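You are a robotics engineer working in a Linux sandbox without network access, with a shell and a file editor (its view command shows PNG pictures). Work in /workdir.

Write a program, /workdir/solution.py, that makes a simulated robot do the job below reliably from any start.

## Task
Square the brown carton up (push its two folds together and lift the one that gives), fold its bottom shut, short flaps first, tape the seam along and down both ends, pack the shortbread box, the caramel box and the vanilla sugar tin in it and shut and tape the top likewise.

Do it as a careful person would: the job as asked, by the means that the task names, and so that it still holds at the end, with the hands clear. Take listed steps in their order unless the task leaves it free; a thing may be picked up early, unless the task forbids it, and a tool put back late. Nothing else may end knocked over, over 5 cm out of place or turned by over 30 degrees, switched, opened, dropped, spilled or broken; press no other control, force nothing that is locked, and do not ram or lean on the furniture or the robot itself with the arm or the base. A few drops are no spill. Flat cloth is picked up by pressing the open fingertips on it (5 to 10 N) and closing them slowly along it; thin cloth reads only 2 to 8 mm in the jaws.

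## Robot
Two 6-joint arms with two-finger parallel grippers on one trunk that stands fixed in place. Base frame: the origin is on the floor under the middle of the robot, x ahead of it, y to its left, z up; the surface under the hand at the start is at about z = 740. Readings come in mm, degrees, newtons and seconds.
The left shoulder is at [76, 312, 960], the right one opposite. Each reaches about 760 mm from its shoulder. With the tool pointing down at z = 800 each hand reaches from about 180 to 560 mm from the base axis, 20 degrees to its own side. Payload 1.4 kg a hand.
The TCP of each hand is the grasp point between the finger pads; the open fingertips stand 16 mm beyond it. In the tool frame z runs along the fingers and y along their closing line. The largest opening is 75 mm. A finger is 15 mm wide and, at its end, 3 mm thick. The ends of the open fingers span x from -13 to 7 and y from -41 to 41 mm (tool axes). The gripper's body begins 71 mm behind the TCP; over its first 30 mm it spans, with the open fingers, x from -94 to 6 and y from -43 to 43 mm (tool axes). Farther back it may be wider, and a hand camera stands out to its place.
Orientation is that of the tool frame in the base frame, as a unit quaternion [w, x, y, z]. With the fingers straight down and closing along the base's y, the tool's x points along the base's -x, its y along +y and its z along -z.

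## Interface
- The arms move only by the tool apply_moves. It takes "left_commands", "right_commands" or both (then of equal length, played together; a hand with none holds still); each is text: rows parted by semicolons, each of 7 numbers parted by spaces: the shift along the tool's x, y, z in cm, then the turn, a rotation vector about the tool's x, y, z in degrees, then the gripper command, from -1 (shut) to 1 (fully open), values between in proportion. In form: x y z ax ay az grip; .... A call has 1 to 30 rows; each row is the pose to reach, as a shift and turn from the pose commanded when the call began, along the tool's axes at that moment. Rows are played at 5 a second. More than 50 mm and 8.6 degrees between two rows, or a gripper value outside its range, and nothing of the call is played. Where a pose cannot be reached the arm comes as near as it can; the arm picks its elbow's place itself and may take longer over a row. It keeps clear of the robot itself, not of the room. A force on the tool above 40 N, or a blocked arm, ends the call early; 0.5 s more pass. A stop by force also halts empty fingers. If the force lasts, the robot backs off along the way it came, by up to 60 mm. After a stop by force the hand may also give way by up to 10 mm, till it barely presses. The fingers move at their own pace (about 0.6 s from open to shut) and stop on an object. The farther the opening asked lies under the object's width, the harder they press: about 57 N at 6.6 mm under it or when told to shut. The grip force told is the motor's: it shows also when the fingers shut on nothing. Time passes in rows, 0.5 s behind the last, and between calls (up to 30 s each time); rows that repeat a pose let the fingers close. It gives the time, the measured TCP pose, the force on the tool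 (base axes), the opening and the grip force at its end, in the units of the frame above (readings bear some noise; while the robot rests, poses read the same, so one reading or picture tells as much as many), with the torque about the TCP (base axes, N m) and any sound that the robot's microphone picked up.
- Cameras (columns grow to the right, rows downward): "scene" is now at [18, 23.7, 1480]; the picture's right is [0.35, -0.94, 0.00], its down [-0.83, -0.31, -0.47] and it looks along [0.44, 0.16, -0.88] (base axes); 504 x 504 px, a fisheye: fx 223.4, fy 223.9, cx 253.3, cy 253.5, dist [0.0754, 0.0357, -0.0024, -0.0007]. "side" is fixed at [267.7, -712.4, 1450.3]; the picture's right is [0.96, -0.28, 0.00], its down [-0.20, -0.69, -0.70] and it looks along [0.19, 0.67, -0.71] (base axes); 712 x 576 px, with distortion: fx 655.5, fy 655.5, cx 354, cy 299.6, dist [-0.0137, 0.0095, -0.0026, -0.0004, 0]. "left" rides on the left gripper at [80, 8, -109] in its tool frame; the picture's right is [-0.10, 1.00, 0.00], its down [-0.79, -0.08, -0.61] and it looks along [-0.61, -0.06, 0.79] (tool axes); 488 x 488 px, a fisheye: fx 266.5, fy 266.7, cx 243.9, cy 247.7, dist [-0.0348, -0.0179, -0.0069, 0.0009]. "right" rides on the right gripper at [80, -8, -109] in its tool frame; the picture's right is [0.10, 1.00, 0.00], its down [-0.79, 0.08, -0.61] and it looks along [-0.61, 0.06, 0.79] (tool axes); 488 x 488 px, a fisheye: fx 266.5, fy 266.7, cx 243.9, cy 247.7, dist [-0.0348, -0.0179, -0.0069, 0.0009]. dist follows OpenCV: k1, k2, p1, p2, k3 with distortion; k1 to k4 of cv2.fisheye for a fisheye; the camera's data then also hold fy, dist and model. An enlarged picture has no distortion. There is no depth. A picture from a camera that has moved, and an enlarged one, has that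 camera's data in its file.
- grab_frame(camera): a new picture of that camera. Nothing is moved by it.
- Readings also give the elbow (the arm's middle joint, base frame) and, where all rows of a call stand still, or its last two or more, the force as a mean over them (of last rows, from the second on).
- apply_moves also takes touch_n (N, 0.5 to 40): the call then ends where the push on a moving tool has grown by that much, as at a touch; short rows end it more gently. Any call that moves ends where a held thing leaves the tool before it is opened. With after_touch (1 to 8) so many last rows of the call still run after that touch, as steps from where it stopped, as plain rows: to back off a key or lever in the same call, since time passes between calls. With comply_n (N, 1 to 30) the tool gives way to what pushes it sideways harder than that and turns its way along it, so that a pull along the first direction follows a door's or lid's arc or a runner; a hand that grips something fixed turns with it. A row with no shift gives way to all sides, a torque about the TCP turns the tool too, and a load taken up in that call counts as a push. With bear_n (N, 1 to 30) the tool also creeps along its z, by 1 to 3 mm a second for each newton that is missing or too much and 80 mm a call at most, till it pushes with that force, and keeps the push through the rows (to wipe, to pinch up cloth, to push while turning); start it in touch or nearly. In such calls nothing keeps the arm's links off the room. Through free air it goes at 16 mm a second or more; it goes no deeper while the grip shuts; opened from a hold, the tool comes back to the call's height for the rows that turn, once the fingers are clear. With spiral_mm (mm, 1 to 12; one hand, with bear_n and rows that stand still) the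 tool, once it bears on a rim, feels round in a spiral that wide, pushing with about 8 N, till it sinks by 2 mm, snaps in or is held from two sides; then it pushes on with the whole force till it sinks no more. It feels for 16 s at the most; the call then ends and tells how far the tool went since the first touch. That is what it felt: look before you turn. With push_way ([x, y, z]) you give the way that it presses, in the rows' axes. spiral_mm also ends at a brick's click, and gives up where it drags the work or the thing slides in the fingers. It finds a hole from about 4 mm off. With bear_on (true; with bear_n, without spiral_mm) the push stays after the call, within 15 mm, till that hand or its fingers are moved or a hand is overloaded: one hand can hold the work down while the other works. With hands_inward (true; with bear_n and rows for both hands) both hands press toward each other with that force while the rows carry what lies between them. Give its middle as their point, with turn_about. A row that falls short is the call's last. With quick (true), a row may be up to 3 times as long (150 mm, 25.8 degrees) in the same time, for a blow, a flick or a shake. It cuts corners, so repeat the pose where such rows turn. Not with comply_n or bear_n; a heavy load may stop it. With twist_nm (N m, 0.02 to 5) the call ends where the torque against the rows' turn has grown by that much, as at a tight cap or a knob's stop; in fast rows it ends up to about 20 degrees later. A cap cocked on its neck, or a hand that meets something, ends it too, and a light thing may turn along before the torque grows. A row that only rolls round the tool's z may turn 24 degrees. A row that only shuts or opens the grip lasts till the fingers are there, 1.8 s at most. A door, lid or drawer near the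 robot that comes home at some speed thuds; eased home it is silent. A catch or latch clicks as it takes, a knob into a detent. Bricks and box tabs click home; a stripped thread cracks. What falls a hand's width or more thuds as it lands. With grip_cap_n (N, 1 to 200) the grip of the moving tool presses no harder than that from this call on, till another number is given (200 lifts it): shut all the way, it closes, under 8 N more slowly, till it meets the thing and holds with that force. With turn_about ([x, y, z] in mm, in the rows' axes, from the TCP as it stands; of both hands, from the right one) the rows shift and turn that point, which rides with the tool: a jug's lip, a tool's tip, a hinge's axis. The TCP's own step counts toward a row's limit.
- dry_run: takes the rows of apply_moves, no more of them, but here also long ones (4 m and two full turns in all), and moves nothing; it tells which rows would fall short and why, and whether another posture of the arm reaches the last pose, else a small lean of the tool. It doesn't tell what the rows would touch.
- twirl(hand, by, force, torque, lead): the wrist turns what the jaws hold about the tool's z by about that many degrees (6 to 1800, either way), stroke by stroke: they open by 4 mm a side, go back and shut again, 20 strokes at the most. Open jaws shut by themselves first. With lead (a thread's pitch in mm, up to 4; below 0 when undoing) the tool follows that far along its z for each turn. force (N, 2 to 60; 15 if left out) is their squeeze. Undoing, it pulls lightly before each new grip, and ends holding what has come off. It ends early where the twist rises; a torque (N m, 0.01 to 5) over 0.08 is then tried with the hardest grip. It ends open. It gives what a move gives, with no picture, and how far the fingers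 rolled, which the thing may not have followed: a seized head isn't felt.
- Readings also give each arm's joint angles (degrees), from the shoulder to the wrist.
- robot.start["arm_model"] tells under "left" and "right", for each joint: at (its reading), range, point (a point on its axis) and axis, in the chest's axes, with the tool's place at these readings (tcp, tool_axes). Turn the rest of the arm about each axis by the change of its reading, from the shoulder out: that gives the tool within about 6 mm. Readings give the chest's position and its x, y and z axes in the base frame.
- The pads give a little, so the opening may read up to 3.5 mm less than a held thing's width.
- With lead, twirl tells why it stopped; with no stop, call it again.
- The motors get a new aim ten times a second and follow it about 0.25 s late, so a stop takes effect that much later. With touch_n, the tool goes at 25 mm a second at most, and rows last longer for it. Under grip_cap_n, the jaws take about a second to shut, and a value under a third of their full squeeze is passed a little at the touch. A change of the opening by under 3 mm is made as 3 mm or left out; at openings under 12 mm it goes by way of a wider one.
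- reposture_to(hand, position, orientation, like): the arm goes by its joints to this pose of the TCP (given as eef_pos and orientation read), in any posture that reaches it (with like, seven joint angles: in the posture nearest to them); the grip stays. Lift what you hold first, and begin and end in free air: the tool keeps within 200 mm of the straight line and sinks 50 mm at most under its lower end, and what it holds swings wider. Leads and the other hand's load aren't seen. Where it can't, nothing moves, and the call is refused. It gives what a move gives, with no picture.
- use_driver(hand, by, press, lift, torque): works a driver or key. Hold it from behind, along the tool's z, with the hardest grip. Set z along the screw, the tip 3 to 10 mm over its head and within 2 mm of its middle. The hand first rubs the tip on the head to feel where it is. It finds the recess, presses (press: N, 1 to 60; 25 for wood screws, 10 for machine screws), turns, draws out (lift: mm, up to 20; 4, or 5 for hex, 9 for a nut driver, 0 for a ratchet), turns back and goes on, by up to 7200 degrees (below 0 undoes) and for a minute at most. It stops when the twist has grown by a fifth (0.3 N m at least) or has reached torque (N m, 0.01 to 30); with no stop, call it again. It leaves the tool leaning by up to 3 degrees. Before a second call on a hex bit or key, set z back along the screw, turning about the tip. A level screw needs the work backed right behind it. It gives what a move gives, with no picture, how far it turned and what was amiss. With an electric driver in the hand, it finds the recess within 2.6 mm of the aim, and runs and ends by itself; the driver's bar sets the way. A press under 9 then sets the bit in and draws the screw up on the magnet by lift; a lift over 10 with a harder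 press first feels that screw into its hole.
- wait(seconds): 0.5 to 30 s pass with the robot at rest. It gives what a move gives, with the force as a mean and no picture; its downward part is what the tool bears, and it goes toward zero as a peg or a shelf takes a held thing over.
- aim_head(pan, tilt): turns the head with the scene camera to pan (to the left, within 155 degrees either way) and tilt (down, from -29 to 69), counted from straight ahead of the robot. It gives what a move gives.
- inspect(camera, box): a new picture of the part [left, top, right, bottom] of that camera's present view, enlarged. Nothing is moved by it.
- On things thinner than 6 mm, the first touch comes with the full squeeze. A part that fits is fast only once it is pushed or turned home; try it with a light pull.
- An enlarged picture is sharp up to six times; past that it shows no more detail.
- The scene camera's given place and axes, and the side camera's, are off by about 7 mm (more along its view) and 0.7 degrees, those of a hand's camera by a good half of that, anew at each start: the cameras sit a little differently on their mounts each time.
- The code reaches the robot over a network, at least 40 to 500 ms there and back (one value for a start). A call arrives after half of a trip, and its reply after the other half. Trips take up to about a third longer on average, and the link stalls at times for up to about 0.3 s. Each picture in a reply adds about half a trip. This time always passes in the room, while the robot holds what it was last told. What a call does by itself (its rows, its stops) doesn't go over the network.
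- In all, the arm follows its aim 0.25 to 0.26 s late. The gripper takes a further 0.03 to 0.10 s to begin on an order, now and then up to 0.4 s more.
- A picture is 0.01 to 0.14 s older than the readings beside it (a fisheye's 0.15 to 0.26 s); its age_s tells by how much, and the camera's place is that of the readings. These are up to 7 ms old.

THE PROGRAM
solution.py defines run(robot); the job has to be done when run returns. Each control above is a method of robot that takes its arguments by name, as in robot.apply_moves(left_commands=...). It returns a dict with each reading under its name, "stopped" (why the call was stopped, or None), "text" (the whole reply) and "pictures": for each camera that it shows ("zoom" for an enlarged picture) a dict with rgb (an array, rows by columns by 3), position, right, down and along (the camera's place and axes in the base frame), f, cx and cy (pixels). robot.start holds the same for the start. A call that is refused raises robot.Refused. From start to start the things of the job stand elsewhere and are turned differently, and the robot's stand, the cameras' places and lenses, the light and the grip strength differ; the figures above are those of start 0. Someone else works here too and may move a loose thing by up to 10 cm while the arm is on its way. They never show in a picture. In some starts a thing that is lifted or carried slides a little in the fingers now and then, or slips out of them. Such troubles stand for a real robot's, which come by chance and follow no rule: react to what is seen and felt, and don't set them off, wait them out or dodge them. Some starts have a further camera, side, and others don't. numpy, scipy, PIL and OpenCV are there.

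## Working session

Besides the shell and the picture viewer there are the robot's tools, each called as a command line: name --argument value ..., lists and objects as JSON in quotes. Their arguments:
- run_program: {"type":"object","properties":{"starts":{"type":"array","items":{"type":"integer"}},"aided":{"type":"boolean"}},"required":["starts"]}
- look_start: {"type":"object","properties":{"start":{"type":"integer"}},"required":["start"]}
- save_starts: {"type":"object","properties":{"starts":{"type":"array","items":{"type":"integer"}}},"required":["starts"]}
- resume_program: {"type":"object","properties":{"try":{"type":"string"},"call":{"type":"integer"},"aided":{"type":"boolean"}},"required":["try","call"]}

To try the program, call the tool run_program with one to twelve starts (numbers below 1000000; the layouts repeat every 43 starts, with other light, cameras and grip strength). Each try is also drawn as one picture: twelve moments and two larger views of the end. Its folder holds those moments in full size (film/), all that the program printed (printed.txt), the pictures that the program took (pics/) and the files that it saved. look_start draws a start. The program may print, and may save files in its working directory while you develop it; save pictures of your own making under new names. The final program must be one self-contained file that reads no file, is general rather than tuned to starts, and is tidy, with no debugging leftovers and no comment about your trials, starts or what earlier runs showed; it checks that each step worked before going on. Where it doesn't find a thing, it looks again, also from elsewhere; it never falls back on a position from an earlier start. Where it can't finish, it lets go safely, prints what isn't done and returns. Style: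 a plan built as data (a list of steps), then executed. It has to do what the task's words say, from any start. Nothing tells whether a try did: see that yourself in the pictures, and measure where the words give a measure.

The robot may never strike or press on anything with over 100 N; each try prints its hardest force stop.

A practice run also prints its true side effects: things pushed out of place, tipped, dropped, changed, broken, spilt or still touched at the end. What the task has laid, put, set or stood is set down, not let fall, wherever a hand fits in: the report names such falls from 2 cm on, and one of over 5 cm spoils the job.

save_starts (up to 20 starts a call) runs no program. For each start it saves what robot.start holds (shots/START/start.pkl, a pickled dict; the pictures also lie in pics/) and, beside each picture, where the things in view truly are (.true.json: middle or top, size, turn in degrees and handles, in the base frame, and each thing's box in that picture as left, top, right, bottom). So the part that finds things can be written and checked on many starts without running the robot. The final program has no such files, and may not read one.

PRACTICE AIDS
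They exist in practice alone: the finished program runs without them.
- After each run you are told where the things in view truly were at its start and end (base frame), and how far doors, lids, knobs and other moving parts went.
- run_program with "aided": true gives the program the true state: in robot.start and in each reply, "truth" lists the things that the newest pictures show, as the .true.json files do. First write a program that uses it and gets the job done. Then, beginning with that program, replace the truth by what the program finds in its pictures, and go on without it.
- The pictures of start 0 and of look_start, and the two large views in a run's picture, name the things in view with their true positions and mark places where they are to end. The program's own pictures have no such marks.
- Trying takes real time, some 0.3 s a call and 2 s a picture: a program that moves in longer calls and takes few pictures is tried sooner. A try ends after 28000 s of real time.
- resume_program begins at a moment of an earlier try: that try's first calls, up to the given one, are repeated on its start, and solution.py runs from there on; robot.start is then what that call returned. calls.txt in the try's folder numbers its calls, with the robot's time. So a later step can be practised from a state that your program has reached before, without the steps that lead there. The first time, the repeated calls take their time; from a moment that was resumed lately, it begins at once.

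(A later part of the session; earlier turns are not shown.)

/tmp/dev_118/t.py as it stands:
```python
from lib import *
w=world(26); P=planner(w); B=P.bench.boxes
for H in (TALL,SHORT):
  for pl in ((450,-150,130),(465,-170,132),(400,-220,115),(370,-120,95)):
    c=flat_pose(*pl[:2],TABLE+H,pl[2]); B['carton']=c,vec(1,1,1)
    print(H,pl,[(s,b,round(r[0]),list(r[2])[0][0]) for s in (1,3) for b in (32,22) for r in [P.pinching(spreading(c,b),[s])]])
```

```bash
cd /workdir/dev; cat see.py; cat lib.py t.py fake.py; cat /tmp/f1.txt | tail -5; wc -l /tmp/f1.txt /tmp/f2.txt
```

```text
# ---------------------------------------------------------------- fitting shapes to pictures

def outline(corner, u, v, pitch=6.0):
    """Points along a rectangle's rim, each with its direction."""
    return np.vstack([line(corner, corner + u, pitch), line(corner + v, corner + u + v, pitch),
                      line(corner, corner + v, pitch), line(corner + u, corner + u + v, pitch)])


def line(a, b, pitch=6.0):
    a, b = vec(*a), vec(*b)
    n = max(2, int(np.linalg.norm(b - a) / pitch))
    return np.hstack([a + (np.arange(n)[:, None] + 0.5) / n * (b - a), np.tile(unit(b - a), (n, 1))])


def ring(centre, radius, pitch=5.0):
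    t = np.arange(0, 2 * math.pi, pitch / radius)
    spokes = np.column_stack([np.cos(t), np.sin(t), 0 * t])
    return np.hstack([vec(*centre) + radius * spokes, np.cross(Z, spokes)])


def block(half, centre=(0, 0, 0)):
    """The six faces of a box, each as a corner and two sides."""
    sides = np.diag(2.0 * vec(*half))
    low = vec(*centre) - half
    return [(low + far * sides[i], sides[i - 1], sides[i - 2]) for i in range(3) for far in (0, 1)]


def unhidden(points, eye, panels):
    """Which points an eye sees past opaque rectangles."""
    seen = np.ones(len(points), bool)
    for corner, u, v in panels:
        normal = unit(np.cross(u, v))
        own, far = (points - corner) @ normal, (eye - corner) @ normal
        hit = points + (eye - points) * (own / (own - far + 1e-9))[:, None] - corner
        a, b = hit @ u / (u @ u), hit @ v / (v @ v)
        seen &= ~((own * far < 0) & (np.abs(own) > 0.5) & (a > 0) & (a < 1) & (b > 0) & (b < 1))
    return seen


class Shape:
    """Edges to look for and the panels that may hide them, in the thing's own frame; plain panels show no other edges."""

    def __init__(self, panels=(), wire=None, plain=False):
        self.panels, self.plain = list(panels), plain
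        wire = np.vstack([outline(*panel) for panel in self.panels]) if wire is None else wire
        self.wire = wire[np.unique(np.round(wire[:, :3] / 2), axis=0, return_index=True)[1]]

    def seen_from(self, eye):
        return self.wire[unhidden(self.wire[:, :3], eye, self.panels)]


def placed(panels, frame):
    return [(frame.at(corner), frame.R @ u, frame.R @ v) for corner, u, v in panels]


class Edges:
    """How clearly a picture shows an edge of each direction at each pixel, from 0 to 1."""

    BINS = 16

    def __init__(self, view):
        self.view = view
        r, g, b = cv2.split(np.log(view.rgb.astype(np.float32) + 10))
        layers = [cv2.GaussianBlur((r + g + b) / 3, (0, 0), 0.9)]
        layers += [cv2.GaussianBlur(c, (0, 0), 1.2) for c in (1.5 * (r - g), 0.8 * (g - b))]
        du, dv = (np.stack([cv2.Sobel(c, cv2.CV_32F, *d) for c in layers]) for d in ((1, 0), (0, 1)))
        along = [np.linalg.norm(du * math.cos(t) + dv * math.sin(t), axis=0)
                 for t in np.arange(self.BINS) * math.pi / self.BINS]
        grain = np.median(along[0])
        self.sharp = []
        for k in range(self.BINS):
            edge = np.maximum(along[k - self.BINS // 2] - along[k] - 0.5 * grain, 0)
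            edge = np.maximum(edge - 0.7 * cv2.GaussianBlur(edge, (0, 0), 3), 0)
            self.sharp.append(edge / (edge + 2.5 * grain))
        self.maps, self.strong = {0: np.array(self.sharp)}, np.max(self.sharp, axis=0) > 0.55

    def spread(self, pixels):
        if pixels not in self.maps:
            disc = cv2.getStructuringElement(cv2.MORPH_ELLIPSE, (2 * pixels + 1,) * 2)
            self.maps[pixels] = np.array([cv2.GaussianBlur(cv2.dilate(cv2.blur(m, (2, 2)), disc), (0, 0), pixels / 2)
                                          for m in self.sharp])
        return self.maps[pixels]

    def at(self, points, directions, slack=0.0):
        """The mean strength of the edges at those points that can be seen, or within a slack of them."""
        view = self.view
        uv = view.project(points)
        d = view.project(points + directions) - uv
        bins = np.round(np.arctan2(d[..., 1], d[..., 0]) * self.BINS / math.pi) % self.BINS
        pixels = int(round(slack * view.f[0] / np.linalg.norm(points.reshape(-1, 3).mean(0) - view.pose.p)))
        strength = ndimage.map_coordinates(self.spread(pixels), [bins, uv[..., 1], uv[..., 0]], order=int(pixels < 2))
        clear = ndimage.map_coordinates(view.clear, [uv[..., 1], uv[..., 0]], order=0)
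        return np.sum(strength * clear, -1) / np.maximum(np.sum(clear, -1), 0.4 * clear.shape[-1] + 1e-9)

    def score(self, wire, frames, slack=0.0):
        """The same for a wire that is put at each row of x, y, z and yaw."""
        scores = []
        for part in np.array_split(frames, 1 + len(frames) * len(wire) // 300000):
            R = Rotation.from_rotvec(np.radians(part[:, 3:]) * Z).as_matrix().transpose(0, 2, 1)
            scores.append(self.at(wire[:, :3] @ R + part[:, None, :3], wire[:, 3:] @ R, slack))
        return np.concatenate(scores)

    def stray(self, panels):
        """The share of some panels' faces on which the picture has strong edges, away from the panels' rims."""
        view = self.view
        faces = np.zeros_like(view.clear)
        for corner, u, v in panels:
            cv2.fillConvexPoly(faces, view.project(corner + np.array([0 * u, u, u + v, v])).astype(int), 1)
        rims = np.vstack([outline(*panel, 4) for panel in panels])[:, :3]
        radius = round(5 * view.f[0] / np.linalg.norm(rims.mean(0) - view.pose.p))
        for u, v in view.project(rims[unhidden(rims, view.pose.p, panels)]):
            cv2.circle(faces, (int(u), int(v)), radius, 0, -1)
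        seen = faces & cv2.erode(view.clear, np.ones((5 * radius + 1,) * 2, np.uint8))
        return np.sum(seen & self.strong) / max(seen.sum(), 0.4 * faces.sum(), 1)


def lattice(shift, shift_step, swing, swing_step):
    steps = [np.arange(-int(span / step + 0.5), int(span / step + 0.5) + 1) * step
             for span, step in ((shift, shift_step), (shift, shift_step), (0, 1), (swing, swing_step))]
    return np.stack(np.meshgrid(*steps), -1).reshape(-1, 4)


def fit(edges, shape, guess, shift, swing, step=6.0):
    """The level pose near a guess at which a shape's edges match a picture best, and how well."""
    def wire_at(row):
        return shape.seen_from(flat_pose(*row).local(edges.view.pose.p))

    per_mm = math.degrees(1 / np.percentile(np.linalg.norm(shape.wire[:, :2], axis=1), 80))
    rows = vec(*guess.p, guess.yaw) + lattice(shift, step, swing, step * per_mm)
    wire = wire_at(vec(*guess.p, guess.yaw))
    scores = edges.score(wire[::1 + len(wire) // 90], rows, 0.6 * step)
    results = []
    while len(results) < 6 and scores.max() > 0:
        row = rows[scores.argmax()]
        scores[np.max(np.abs(rows - row) / (1, 1, 1, per_mm), axis=1) < 2.1 * step] = 0
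        for fine in (step / 2, step / 4, 0.6):
            near = row + lattice(2 * fine, fine, 2 * fine * per_mm, fine * per_mm)
            found = edges.score(wire_at(row), near, 0.6 * fine * (fine > 2))
            row = near[found.argmax()]
        pose = flat_pose(*row)
        results.append((found.max() - (2 * edges.stray(placed(shape.panels, pose)) if shape.plain else 0), pose))
    return max(results, key=lambda result: result[0] - 0.04 * guess.gap(result[1])[1] / swing, default=(0.0, guess))
from off import *
import time
DEBUG={}
for f in ['rig.py']+open('/workdir/dev/parts.txt').read().split(): exec(compile(open('/workdir/dev/'+f).read(),f,'exec'))
def calibrated(s):
    D=data(s); x,p,R=pickle.load(open('/workdir/dev/cache/cal%d.pkl'%s,'rb')); fix=Pose(p,R); D['bias']={'left':Bias('left',x[:20]),'right':Bias('right',x[20:40])}
    def V(d): v=View(d); v.pose=fix*v.pose; return v
    D['scene']=V(D['scene']); D['survey']=[V(v) for v in D['survey']]; D['close']={k:V(v) for k,v in D['close'].items()}
    H=[]
    for h,d,p,R in D['hands']: v=View(d); v.pose=D['bias'][h].camera(Pose(p,R),v.pose); H.append((h,v))
    D['hands']=H; return D
def gunT(D):
    g=D['truth']['red tape gun']; c=vec(*g['centre']); h=vec(*g['handles'][0])-c
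    return flat_pose(*c, math.degrees(math.atan2(-h[1],-h[0]))-10.4)
def cartonT(D):
    c=D['truth']['carton']; return flat_pose(c['centre'][0], c['centre'][1], 740, wrap(c['yaw'] + 90, 180))
def draw(v,shape,P,im=None,c=(0,255,0)):
    im=im or Image.fromarray(v.rgb); d=ImageDraw.Draw(im)
    for u in v.project(P.at(shape.seen_from(P.local(v.pose.p))[:,:3])): d.point(tuple(u+.5),fill=c)
    return im
def worlds():
    W=pickle.load(open('/workdir/dev/cache/worlds.pkl','rb'))
    for w in W.values(): w['boxes']={k:(Pose(p,R),h) for k,(p,R,h) in w['boxes'].items()}; w['gun']=Pose(*w['gun']); w['flat']=Pose(*w['flat'])
    return W
def planner(w):
    class B: pass
    b=B(); b.boxes=dict(w['boxes']); b.boxes['gun']=(w['gun'],vec(155,62,29)); b.edge=w['edge']; return Planner(b)
def ckjob(run,name):
    import base64,io,zlib
    R=eval(open(glob.glob('/workdir/runs/%s/**/ck_%s.txt'%(run,name),recursive=True)[0]).read()); G=globals()
    class U(pickle.Unpickler):
        def persistent_load(self,n): return G[n]
    return U(io.BytesIO(zlib.decompress(base64.b64decode(R['data'])))).load()[2]
def nominal(hand):
    d=pickle.load(open('/workdir/shots/0/start.pkl','rb')); w,x,y,z=d[hand+'_orientation']
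    return Pose(d[hand+'_eef_pos'],Rotation.from_quat([x,y,z,w]).as_matrix()).inv()*View(d['pictures'][hand]).pose
def truepic(job,n,k):
    f=glob.glob(rundir(n)+'/pics/%03d_*.png'%k)[0]; v=load(f); cam=f.split('_')[-1][:-4]
    if cam in HANDS:
        read=v.pose*nominal(cam).inv(); v.pose=job.rig.bias[cam].camera(read,v.pose); v.tool=job.rig.bias[cam].true(read)
    else: v.pose=job.rig.head_fix*v.pose
    return v
def world(n,seed=0,jit=0.0):
    L=pickle.load(open('/workdir/dev/cache/layouts.pkl','rb'))[n]; r=np.random.default_rng(1000*seed+n)
    def P(v,z,j=1): return flat_pose(v[0]+j*jit*r.uniform(-25,25),v[1]+j*jit*r.uniform(-25,25),z,v[2]+j*jit*r.uniform(-6,6))
    flat=P(L['flat'],TABLE,0.4); g=L['gun']
    if g is None or jit: g=(flat.p[0]+r.uniform(-60,116),flat.p[1]+r.uniform(-468,-390),r.uniform(-8,17)); g=(g[0],max(g[1],-625),g[2])
    gun=flat_pose(*g[:2],BOARD_TOP+GUN_LEVEL,g[2]); sheet=vec(22,LEAFLET_WIDTH/2,LEAFLET_HEIGHT/2)
    foot=P(L['leaf'],TABLE,0.3); B={'leaflet':((foot*Pose(R=turn(Y,30))).along(20,0,sheet[2]),sheet)}
    c=L['goods']['caramel box']; old=flat_pose(*c[:2],0,c[2]); new=P(c,0).moved(vec(0,jit*25,0)); M=new*old.inv()
    for k,v in L['goods'].items(): B[k]=M*flat_pose(*v[:2],BOARD_TOP+GOODS[k][0][2]/2,v[2]),GOODS[k][0]/2
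    B['goods board']=new.moved((TABLE+4.5)*Z),GOODS_BOARD/2; B['gun board']=flat_pose(g[0]+11,g[1]-2,TABLE+4.5,g[2]-5),GUN_BOARD/2
    return dict(edge=L['edge'],boxes=B,gun=gun,flat=flat)
from lib import *
import lib,re
from multiprocessing import Pool
def cases(run):
    d='/workdir/runs/'+run; L=open(d+'/printed.txt').read().split('\n')
    calls=[int(l.split()[0]) for l in open(d+'/calls.txt') if l.split()[-1] in('inspect','grab_frame')]
    pics=[f for f in sorted(glob.glob(d+'/pics/*.png'),key=lambda f:int(os.path.basename(f).split('_')[0])) if not os.path.basename(f).startswith('000')]
    if len(calls)!=len(pics): return []
    out=[]; step=None; cur=None
    for i,l in enumerate(L):
        m=re.match(r'== (\d+) .* call (\d+)',l)
        if m:
            if cur and cur[0]==i-2 and step in(5,6,7,8,9,10,17,18,19,20,21,22):
                k=max(j for j,c in enumerate(calls) if c<=int(m[2])); out.append((run,step,pics[k],*cur[1:]))
            step=int(m[1]); cur=None
        m=re.match(r'  see carton \((\S+) (\S+) (\S+)\)',l)
        if m: pose=[float(x) for x in m.groups()]
        m=re.match(r'   rest (\(.*\)) ([\d.]+)',l)
        if m: cur=i,pose,eval(m[1]),float(m[2]),dict(re.findall(r'(\w\w)=(-?\d+)',L[i+1]))
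    return out
def one(c):
    run,step,f,pose,flaps,skew,T=c
    job=ckjob(run,'4'); v=load(f); v.pose=job.rig.head_fix*v.pose; e=Edges(v); H=TALL if step<12 else SHORT
    side=[0,2,0,2,1,3][step-(5 if step<12 else 17)]; true=int(T.get((['lb','fb','rb','bb'] if step<12 else ['lt','bt','rt','ft'])[side],0))
    form=Form(flat_pose(*pose[:2],TABLE+H,pose[2]),H,skew,flaps)
    P=fit(e,looks_of(with_flaps(form,true,side))[0],form.pose,3,1.5,3)[1]; eye=P.local(v.pose.p); R=[]
    for a in range(-12,104,4):
        fo=with_flaps(form,a,side); panels=panels_of(fo); wire=flap_rim(*panels[4+side],4); wire=wire[unhidden(wire[:,:3],eye,panels)]
        at=lambda w,s:e.at(P.at(w[:,:3]),w[:,3:]@P.R.T,s) if len(w) else 0
        sh=looks_of(fo)[0]; w=sh.seen_from(eye)
        R.append((a,at(wire,1.5),at(w,1.5),e.stray(placed(panels,P)),len(wire),len(w)))
    return run,step,side,true,flaps[side],np.array(R)
C=[c for r in sorted(os.listdir('/workdir/runs')) if r[:3] in('115','116','118','119') for c in cases(r)]
print(len(C))
C+=[('119_start26',5,sorted(glob.glob('/workdir/runs/119_start26/pics/*zoom.png'))[k],[460,-230,126],(0,-6,2,-2),88,{'lb':41}) for k in ()]
pickle.dump(Pool(2).map(one,C),open('/tmp/fl.pkl','wb'))
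"""Offline walk through the plan with a perfect robot: finds planning and Python errors."""
from lib import *
import traceback,random,os
TRUTH={}; LOG=[]
def fm(v,n=0): return '('+' '.join('%.*f'%(n,x) for x in v)+')'
def show(*a,**k): pass
state=show
def roller(job): return ''
realprint=print
import lib; lib.print=lambda *a,**k:None; lib.fm=fm; lib.show=lib.state=show; lib.roller=roller; lib.TRUTH={}; lib.side=show
class Robot:
    class Refused(Exception): pass
    start=pickle.load(open('/workdir/shots/0/start.pkl','rb'))
def simulate(n,w,seed=0,fail=0.0,noise=1.0):
    rnd=np.random.default_rng(seed); job=Job(Robot()); rig,bench=job.rig,job.bench
    true={h:rig.pose(h) for h in HANDS}; rig.pose=lambda h:true[h]; T=[0.0]; ctx={}
    def call(name,**a):
        if name=='wait': T[0]+=a['seconds']
        return {'stopped':None,'text':''}
    rig.call=call
    def play(rows,**o):
        for h,ps in rows.items():
            last=rig.sent[h]
            for p in ps:
                g=last.gap(p); assert g[0]<50 and g[1]<8.6,('row too long',h,g); last=p
                if margin(h,p)<-3 and h not in ctx.get('warned',()): ctx['warned']=(h,); realprint('     reach',h,'%.0f'%margin(h,p),[f.name for f in traceback.extract_stack()][3:-2])
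            rig.sent[h]=true[h]=ps[-1]
        T[0]+=len(ps)/5+0.8; rig.heard+=['snap','rip']; ctx.pop('warned',0)
        if rnd.random()<fail: return 'injected'
    rig.play=play
    move=Rig.move
    def mv(ways,**o):
        try: return move(rig,ways,**o)
        finally:
            for h,way in ways.items(): true[h]=poses_of(way)[-1] if isinstance(way[-1],Key) or not ctx.get('sq') else true[h]
    rig.move=mv; rig.tip=lambda h:true[h].at(0,0,TIP)
    def opening(h):
        if rig.jaw[h]>-0.99: return 37.5*(rig.jaw[h]+1)
        names=[f.name for f in traceback.extract_stack(limit=8)]
        if job.held[h]: return 20 if job.held[h][0]=='gun' else 2*bench.boxes[job.held[h][0]][1][1]
        return 2 if 'carry' in names else 20 if 'take_gun' in names else 0
    rig.opening=opening
    def find(name,cands,shift,swing,hand=None):
        p=cands[0][2]
        if ctx.get(name) is not p and name=='carton' and bench.form.flaps and 'approach' not in [f.name for f in traceback.extract_stack(limit=5)]:
            p=p.moved(noise*vec(*rnd.normal(size=2)*7,0)).turned(Z,noise*rnd.normal()*2)
        ctx[name]=p; return p,0
    bench.find=find
    bench.measure_flap=lambda side,angles: (bench.expect(with_flaps(bench.form,(6 if side%2 and seed%2 else -2) if angles[0]==-30 else bench.form.flaps[side],side)),bench.form.flaps[side])[1]
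    bench.find_goods=lambda name: bench.boxes[name][0]
    bench.refind_goods=lambda name,hand: bench.boxes[name][0]
    bench.in_carton=lambda name: not job.held['right'] and np.all(bench.boxes[name][0].p==0)
    bench.shows_tape=lambda places: is_shut(bench.form); bench.edges=Robot; Robot.view=None; rig.glance=lambda h:None; rig.now['left_gripper_force']=0
    job.measure_grip=lambda: job.held['right'][1]
    job.plant=lambda *a: None
    dn=job.draw_near
    def draw_near(name):
        realprint('  ',n,'draws',name,np.round(bench.boxes[name][0].p)); e,_,t,g=job.planner.drawing(name); dn(name); bench.boxes[name]=bench.boxes[name][0].moved(g.p-t.p),bench.boxes[name][1]
    job.draw_near=draw_near
    sp=Job.spread
    rig.look=lambda *a: None
    bench.boxes.update(w['boxes']); bench.edge=w['edge']; bench.note_gun(w['gun']); bench.expect(Form(w['flat'],TALL+FLAP,2)); bench.aside(*HANDS,wide=True)
    sq=Job.squeeze
    out=[]; slides=[0]; sl=job.slide
    def slide(g): slides[0]+=1; sl(g)
    job.slide=slide
    for number,(what,step,*a) in list(enumerate(PLAN))[2:]:
        t0=time.process_time(); s0=slides[0]
        for job.attempt in range(ATTEMPTS):
            try:
                if job.attempt: job.recover()
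                if step is Job.squeeze:
                    job.make_room(); job.approach(lambda f:squeeze_strokes(f,*job.planner.squeezing(f)[1])); bench.expect(bench.form._replace(skew=42)); bench.aside(*HANDS)
                else: step(job,*a)
                break
            except Trouble as t:
                if 'injected' not in str(t) and 'stopped on' not in str(t): realprint('  ',n,number,what,'TROUBLE',t,[f.name for f in traceback.extract_tb(t.__traceback__)][1:])
            except Exception: realprint('  ',n,number,what,'ERROR',traceback.format_exc()[-600:])
        else: realprint('  ',n,'GAVE UP at',number,what); break
        out.append('%d:%.0f%s'%(number,time.process_time()-t0,'s'*(slides[0]-s0)))
    realprint(n,'motion %.0f s; cpu'%T[0],' '.join(out),flush=True)
if __name__=='__main__':
    from multiprocessing import Pool
    fail=float(sys.argv[1]); seed=int(sys.argv[2]); ns=[int(a) for a in sys.argv[3:]] or list(range(31))
    def one(n): simulate(n,world(n,seed,float(seed>0)),seed+n,fail)
    Pool(int(os.environ.get("NP",2))).map(one,ns,1)
    return self._map_async(func, iterable, mapstar, chunksize).get()
           ~~~~~~~~~~~~~~~~~~~~~~~~~~~~~~~~~~~~~~~~~~~~~~~~~~~~~~~^^
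    raise self._value
lib.Trouble: a move was stopped: injected
  112 /tmp/f1.txt
   39 /tmp/f2.txt
  151 total
```

```bash
cd /workdir/dev; diff -q . /tmp/dev_118 | head; grep -v "TROUBLE\|^Trace\|^  File\|^    " /tmp/f1.txt | cut -c1-150 | head -50; echo; cut -c1-120 /tmp/f2.txt | head -40; cat sub.py lint.py
```

```text
Common subdirectories: ./cache and /tmp/dev_118/cache
Files ./e.py and /tmp/dev_118/e.py differ
Common subdirectories: ./old and /tmp/dev_118/old
Files ./t.py and /tmp/dev_118/t.py differ
Files ./t2.py and /tmp/dev_118/t2.py differ
0 motion 1290 s; cpu 2:2 3:0 4:2 5:0 6:0 7:0 8:0 9:1 10:1 11:2 12:4s 13:4 14:1 15:1 16:1 17:0 18:0 19:0 20:0 21:1 22:0 23:1 24:0 25:0
1 motion 1285 s; cpu 2:1 3:0 4:2 5:1 6:0 7:0 8:0 9:1 10:0 11:2 12:4s 13:3 14:1 15:1 16:1 17:1 18:0 19:0 20:0 21:1 22:0 23:1 24:0 25:0
   2 draws shortbread box [0. 0. 0.]
   2 draws shortbread box [0. 0. 0.]
   2 draws shortbread box [0. 0. 0.]
   2 draws shortbread box [0. 0. 0.]
   2 draws shortbread box [0. 0. 0.]
   2 GAVE UP at 14 pack the shortbread box
2 motion 836 s; cpu 2:4 3:1 4:2 5:0 6:0 7:0 8:0 9:1 10:1 11:4 12:13s 13:12
3 motion 1337 s; cpu 2:1 3:0 4:2 5:1 6:0 7:0 8:0 9:1 10:0 11:2 12:4ss 13:4 14:1 15:1 16:1 17:1 18:0 19:0 20:0 21:0 22:0 23:1 24:0 25:0
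4 motion 1195 s; cpu 2:1 3:0 4:2 5:0 6:0 7:0 8:0 9:1 10:0 11:1 12:16ss 13:7 14:1 15:1 16:1 17:0 18:0 19:0 20:0 21:1 22:0 23:1 24:0 25:0
5 motion 1573 s; cpu 2:1 3:0 4:1 5:1 6:0 7:0 8:0 9:1 10:1 11:4 12:4ss 13:3 14:1 15:2 16:3 17:1 18:0 19:0 20:0 21:0 22:0 23:1 24:0 25:0
6 motion 1156 s; cpu 2:3 3:1 4:2 5:0 6:0 7:0 8:0 9:1 10:1 11:1 12:12s 13:11 14:2 15:1 16:1 17:0 18:0 19:0 20:0 21:0 22:0 23:1 24:0 25:0
7 motion 1251 s; cpu 2:1 3:0 4:2 5:1 6:0 7:0 8:0 9:1 10:1 11:1 12:4s 13:4 14:1 15:1 16:1 17:1 18:0 19:0 20:0 21:3s 22:1 23:1 24:0 25:0
8 motion 1211 s; cpu 2:1 3:0 4:2 5:1 6:0 7:0 8:0 9:1 10:0 11:1 12:4s 13:3 14:1 15:1 16:1 17:0 18:0 19:0 20:0 21:4 22:3 23:4 24:0 25:0
9 motion 1523 s; cpu 2:2 3:0 4:7 5:2 6:0 7:0 8:0 9:7s 10:0 11:1 12:18ss 13:6 14:1 15:1 16:1 17:1 18:0 19:0 20:0 21:15sss 22:5 23:12 24:0 25:0
10 motion 1189 s; cpu 2:6 3:1 4:2 5:0 6:0 7:0 8:0 9:1 10:1 11:2 12:4s 13:4 14:1 15:1 16:1 17:0 18:0 19:0 20:0 21:1 22:0 23:1 24:1 25:0
11 motion 1289 s; cpu 2:1 3:1 4:2 5:1 6:0 7:0 8:0 9:1 10:1 11:2 12:9s 13:8 14:1 15:1 16:1 17:1 18:1 19:0 20:0 21:1 22:0 23:1 24:0 25:0
12 motion 1430 s; cpu 2:1 3:0 4:2 5:0 6:0 7:0 8:0 9:3ss 10:1 11:4 12:5s 13:5 14:1 15:1 16:0 17:0 18:0 19:0 20:0 21:1 22:0 23:1 24:0 25:0
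13 motion 1326 s; cpu 2:2 3:0 4:2 5:1 6:0 7:0 8:0 9:2 10:1 11:3 12:8s 13:7 14:1 15:1 16:1 17:1 18:0 19:0 20:0 21:3s 22:1 23:1 24:0 25:0
14 motion 1239 s; cpu 2:1 3:0 4:2 5:0 6:0 7:0 8:0 9:1 10:1 11:2 12:8ss 13:3 14:1 15:1 16:1 17:0 18:0 19:0 20:0 21:1 22:0 23:1 24:1 25:0
15 motion 1329 s; cpu 2:2 3:0 4:3 5:1 6:0 7:0 8:0 9:1 10:1 11:4 12:17s 13:16 14:1 15:1 16:1 17:1 18:0 19:0 20:0 21:17ss 22:8 23:10 24:1 25:0
   16 draws caramel box [0. 0. 0.]
   16 draws caramel box [0. 0. 0.]
   16 draws caramel box [0. 0. 0.]
   16 draws caramel box [0. 0. 0.]
   16 draws caramel box [0. 0. 0.]
   16 GAVE UP at 15 pack the caramel box
16 motion 845 s; cpu 2:1 3:0 4:2 5:0 6:0 7:0 8:1 9:1 10:1 11:1 12:4s 13:4 14:1
   17 draws caramel box [0. 0. 0.]
   17 draws caramel box [0. 0. 0.]
   17 draws caramel box [0. 0. 0.]
   17 draws caramel box [0. 0. 0.]
   17 draws caramel box [0. 0. 0.]
   17 draws caramel box [0. 0. 0.]
   17 GAVE UP at 15 pack the caramel box
17 motion 1066 s; cpu 2:2 3:0 4:2 5:1 6:0 7:1 8:0 9:2 10:1 11:7 12:5s 13:4 14:1
18 motion 1187 s; cpu 2:1 3:0 4:2 5:0 6:0 7:0 8:0 9:1 10:0 11:4 12:4s 13:4 14:1 15:1 16:1 17:0 18:0 19:0 20:0 21:0 22:0 23:1 24:1 25:0
19 motion 1261 s; cpu 2:5 3:0 4:2 5:1 6:0 7:0 8:1 9:2 10:3 11:2 12:5s 13:4 14:1 15:1 16:1 17:1 18:0 19:0 20:0 21:1 22:0 23:1 24:0 25:0
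20 motion 1156 s; cpu 2:5 3:1 4:2 5:0 6:0 7:0 8:0 9:2s 10:1 11:1 12:10s 13:9 14:1 15:1 16:1 17:0 18:0 19:0 20:0 21:1 22:1 23:1 24:0 25:0
21 motion 1377 s; cpu 2:1 3:0 4:16 5:1 6:1 7:0 8:1 9:1 10:1 11:4 12:17s 13:12 14:1 15:1 16:2 17:1 18:0 19:0 20:0 21:1 22:1 23:1 24:0 25:0
22 motion 1124 s; cpu 2:1 3:1 4:3 5:0 6:0 7:0 8:0 9:1 10:0 11:1 12:6s 13:4 14:1 15:1 16:1 17:0 18:0 19:0 20:0 21:0 22:0 23:1 24:0 25:0
23 motion 1276 s; cpu 2:2 3:1 4:2 5:2 6:0 7:0 8:0 9:1 10:1 11:1 12:22ss 13:21 14:1 15:1 16:1 17:1 18:0 19:0 20:0 21:1 22:1 23:1 24:0 25:0
24 motion 1166 s; cpu 2:1 3:0 4:2 5:0 6:0 7:0 8:0 9:2s 10:1 11:3 12:27s 13:27 14:1 15:1 16:1 17:0 18:0 19:0 20:0 21:26s 22:1 23:1 24:0 25:0
26 motion 1131 s; cpu 2:1 3:0 4:2 5:0 6:0 7:0 8:0 9:1 10:1 11:2 12:7s 13:7 14:1 15:1 16:2 17:1 18:0 19:0 20:0 21:0 22:0 23:1 24:0 25:0
27 motion 1310 s; cpu 2:1 3:0 4:2 5:2 6:0 7:0 8:0 9:1 10:1 11:1 12:4s 13:4 14:1 15:1 16:1 17:2 18:0 19:0 20:0 21:3s 22:4s 23:2 24:1 25:0
28 motion 1262 s; cpu 2:2 3:0 4:22 5:0 6:0 7:0 8:0 9:11s 10:0 11:1 12:25s 13:8 14:1 15:1 16:1 17:0 18:0 19:0 20:0 21:7s 22:14ss 23:8 24:0 25:0
29 motion 1281 s; cpu 2:1 3:1 4:2 5:1 6:0 7:0 8:0 9:2s 10:1s 11:2 12:19s 13:19 14:1 15:1 16:1 17:1 18:0 19:0 20:0 21:17 22:17 23:20 24:0 25:0
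30 motion 1172 s; cpu 2:1 3:0 4:2 5:0 6:0 7:0 8:0 9:1 10:1 11:1 12:5s 13:4 14:2 15:1 16:2 17:0 18:0 19:0 20:0 21:1 22:0 23:1 24:0 25:0
multiprocessing.pool.RemoteTraceback: 

0 motion 1108 s; cpu 2:1 3:0 4:2 5:0 6:0 7:0 8:0 9:1 10:1 11:1 12:4s 13:3 14:1 15:1 16:1 17:0 18:0 19:0 20:0 21:1 22:0 2
1 motion 1250 s; cpu 2:1 3:0 4:2 5:1 6:0 7:0 8:0 9:2 10:1 11:3 12:4s 13:4 14:1 15:1 16:1 17:1 18:0 19:0 20:0 21:3s 22:3 
2 motion 1136 s; cpu 2:1 3:0 4:2 5:0 6:0 7:0 8:0 9:1 10:0 11:2 12:19s 13:20 14:1 15:1 16:1 17:0 18:1 19:0 20:0 21:20 22:
3 motion 1225 s; cpu 2:1 3:0 4:2 5:2 6:0 7:0 8:0 9:1 10:1 11:2 12:4s 13:4 14:1 15:1 16:1 17:1 18:0 19:0 20:0 21:1 22:0 2
4 motion 1117 s; cpu 2:1 3:0 4:2 5:0 6:0 7:0 8:0 9:2 10:2 11:2 12:5s 13:5 14:1 15:1 16:1 17:0 18:0 19:0 20:0 21:1 22:0 2
5 motion 1174 s; cpu 2:1 3:0 4:2 5:2 6:0 7:0 8:0 9:1 10:1 11:1 12:4s 13:4 14:1 15:1 16:1 17:1 18:1 19:0 20:0 21:0 22:0 2
6 motion 1078 s; cpu 2:1 3:0 4:2 5:0 6:0 7:0 8:0 9:1 10:1 11:1 12:13s 13:12 14:1 15:1 16:1 17:0 18:0 19:0 20:0 21:0 22:0
7 motion 1203 s; cpu 2:1 3:0 4:2 5:1 6:0 7:0 8:0 9:1 10:1 11:1 12:4ss 13:4 14:1 15:1 16:1 17:1 18:1 19:0 20:0 21:1 22:0 
8 motion 1076 s; cpu 2:1 3:0 4:2 5:0 6:0 7:0 8:0 9:1 10:1 11:1 12:4s 13:4 14:1 15:1 16:1 17:0 18:0 19:0 20:0 21:1 22:1 2
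9 motion 1276 s; cpu 2:2 3:0 4:7 5:2 6:1 7:0 8:0 9:7s 10:0 11:2 12:19ss 13:6 14:1 15:1 16:1 17:2 18:0 19:0 20:0 21:11ss 
10 motion 1110 s; cpu 2:2 3:1 4:2 5:0 6:0 7:0 8:0 9:1 10:1 11:2 12:4s 13:4 14:1 15:1 16:1 17:0 18:1 19:0 20:0 21:0 22:0 
11 motion 1187 s; cpu 2:1 3:0 4:2 5:2 6:0 7:0 8:0 9:1 10:1 11:1 12:8s 13:8 14:1 15:1 16:1 17:1 18:0 19:0 20:0 21:0 22:0 
12 motion 1094 s; cpu 2:1 3:0 4:2 5:0 6:0 7:0 8:0 9:1 10:1 11:2 12:4s 13:4 14:1 15:1 16:1 17:0 18:0 19:0 20:0 21:3s 22:0
13 motion 1197 s; cpu 2:1 3:0 4:2 5:1 6:0 7:0 8:0 9:2 10:1 11:3 12:8s 13:7 14:1 15:1 16:1 17:1 18:0 19:0 20:0 21:0 22:0 
14 motion 1104 s; cpu 2:1 3:1 4:2 5:0 6:0 7:0 8:0 9:1 10:1 11:2 12:11s 13:4 14:1 15:1 16:1 17:0 18:1 19:0 20:0 21:1 22:0
15 motion 1239 s; cpu 2:1 3:0 4:3 5:1 6:0 7:0 8:0 9:1 10:1 11:2 12:11s 13:11 14:1 15:1 16:1 17:1 18:0 19:0 20:0 21:9s 22
16 motion 1106 s; cpu 2:1 3:0 4:2 5:0 6:0 7:0 8:0 9:1 10:1 11:1 12:4s 13:4 14:1 15:1 16:1 17:0 18:0 19:0 20:0 21:1 22:0 
17 motion 1191 s; cpu 2:1 3:0 4:2 5:1 6:0 7:0 8:0 9:2 10:1 11:2 12:4s 13:4 14:1 15:1 16:1 17:1 18:0 19:0 20:0 21:0 22:1 
18 motion 1114 s; cpu 2:1 3:0 4:2 5:0 6:0 7:0 8:0 9:1 10:1 11:1 12:4s 13:4 14:1 15:1 16:1 17:0 18:0 19:0 20:0 21:0 22:0 
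19 motion 1210 s; cpu 2:2 3:0 4:2 5:1 6:0 7:0 8:0 9:2 10:1 11:2 12:4s 13:3 14:1 15:1 16:1 17:1 18:0 19:0 20:0 21:1 22:0 
20 motion 1077 s; cpu 2:1 3:0 4:2 5:0 6:0 7:0 8:0 9:1 10:0 11:1 12:22s 13:21 14:1 15:1 16:1 17:0 18:0 19:0 20:0 21:0 22:
21 motion 1253 s; cpu 2:1 3:0 4:18 5:2 6:0 7:0 8:0 9:19s 10:1 11:2 12:19s 13:12 14:1 15:1 16:1 17:1 18:0 19:0 20:0 21:12
22 motion 1101 s; cpu 2:1 3:0 4:3 5:0 6:0 7:0 8:0 9:3 10:3 11:4 12:6s 13:6 14:1 15:1 16:1 17:0 18:0 19:0 20:0 21:5s 22:0
23 motion 1215 s; cpu 2:1 3:0 4:2 5:1 6:0 7:0 8:0 9:1 10:0 11:1 12:25ss 13:24 14:1 15:1 16:1 17:1 18:0 19:0 20:0 21:1 22
24 motion 1103 s; cpu 2:1 3:0 4:2 5:0 6:0 7:0 8:0 9:1 10:1 11:2 12:32s 13:25 14:1 15:1 16:1 17:0 18:0 19:0 20:0 21:1 22:
25 motion 1255 s; cpu 2:2 3:0 4:3 5:1 6:0 7:0 8:0 9:1 10:1 11:2 12:16s 13:15 14:1 15:1 16:1 17:1 18:0 19:0 20:0 21:3s 22
26 motion 1180 s; cpu 2:1 3:0 4:2 5:0 6:0 7:0 8:0 9:1 10:0 11:1 12:4s 13:3 14:1 15:2 16:2 17:0 18:0 19:0 20:0 21:1 22:1 
27 motion 1177 s; cpu 2:1 3:0 4:2 5:1 6:1 7:0 8:0 9:1s 10:1 11:2 12:4s 13:3 14:1 15:1 16:1 17:1 18:0 19:0 20:0 21:1 22:0
28 motion 1164 s; cpu 2:2 3:0 4:12 5:0 6:0 7:0 8:0 9:12s 10:0 11:1 12:22s 13:7 14:1 15:1 16:1 17:0 18:0 19:0 20:0 21:7s 
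29 motion 1211 s; cpu 2:1 3:0 4:2 5:1 6:0 7:0 8:0 9:2 10:2 11:3 12:20ss 13:20 14:1 15:1 16:1 17:1 18:0 19:0 20:0 21:18 2
   30 14 pack the shortbread box TROUBLE the shortbread box is out of the right arm's reach ['pack']
   30 14 pack the shortbread box TROUBLE the shortbread box is out of the right arm's reach ['pack']
   30 14 pack the shortbread box TROUBLE the shortbread box is out of the right arm's reach ['pack']
   30 14 pack the shortbread box TROUBLE the shortbread box is out of the right arm's reach ['pack']
   30 14 pack the shortbread box TROUBLE the shortbread box is out of the right arm's reach ['pack']
   30 14 pack the shortbread box TROUBLE the shortbread box is out of the right arm's reach ['pack']
   30 14 pack the shortbread box TROUBLE the shortbread box is out of the right arm's reach ['pack']
   30 GAVE UP at 14 pack the shortbread box
30 motion 1433 s; cpu 2:1 3:0 4:2 5:0 6:0 7:0 8:0 9:1 10:1 11:1 12:5s 13:4
def sub(f,a,b,n=1):
    f='/workdir/dev/'+f; s=open(f).read(); assert s.count(a)>=1,(f,a); assert n==0 or s.count(a)==n,(f,a,s.count(a)); open(f,'w').write(s.replace(a,b))
def between(f,a,b,new):
    f='/workdir/dev/'+f; s=open(f).read(); assert s.count(a)==1,(a,s.count(a)); i=s.index(a); j=s.index(b,i+1); open(f,'w').write(s[:i]+new+s[j:])
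import sys,runpy,ast,builtins
src=open('/workdir/solution.py').read(); G=runpy.run_path('/workdir/solution.py'); tree=ast.parse(src)
bound=set(G)|set(dir(builtins))|{'RESUME'}
for f in tree.body:
    if isinstance(f,(ast.FunctionDef,ast.ClassDef)):
      for g in ([f] if isinstance(f,ast.FunctionDef) else [m for m in f.body if isinstance(m,ast.FunctionDef)]):
        loc={n.id for n in ast.walk(g) if isinstance(n,ast.Name) and not isinstance(n.ctx,ast.Load)}|{n.arg for n in ast.walk(g) if isinstance(n,ast.arg)}|{n.name for n in ast.walk(g) if isinstance(n,(ast.FunctionDef,ast.ClassDef,ast.ExceptHandler))}|{(a.asname or a.name) for n in ast.walk(g) if isinstance(n,(ast.Import,ast.ImportFrom)) for a in n.names}
        for n in ast.walk(g):
            if isinstance(n,ast.Name) and n.id not in loc|bound: print('UNDEFINED',g.name,n.id,n.lineno)
attrs={n.attr for n in ast.walk(tree) if isinstance(n,ast.Attribute) and not isinstance(n.ctx,ast.Load)}|{n.name for n in ast.walk(tree) if isinstance(n,ast.FunctionDef)}
for n in ast.walk(tree):
    if isinstance(n,ast.Attribute) and n.attr not in attrs and ((isinstance(n.value,ast.Name) and n.value.id in('rig','bench','job','b','planner')) or (isinstance(n.value,ast.Attribute) and n.value.attr in('rig','bench','planner'))) and n.attr not in('__dict__','getvalue'): print('NO ATTR',n.attr,n.lineno)
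print('built')
```

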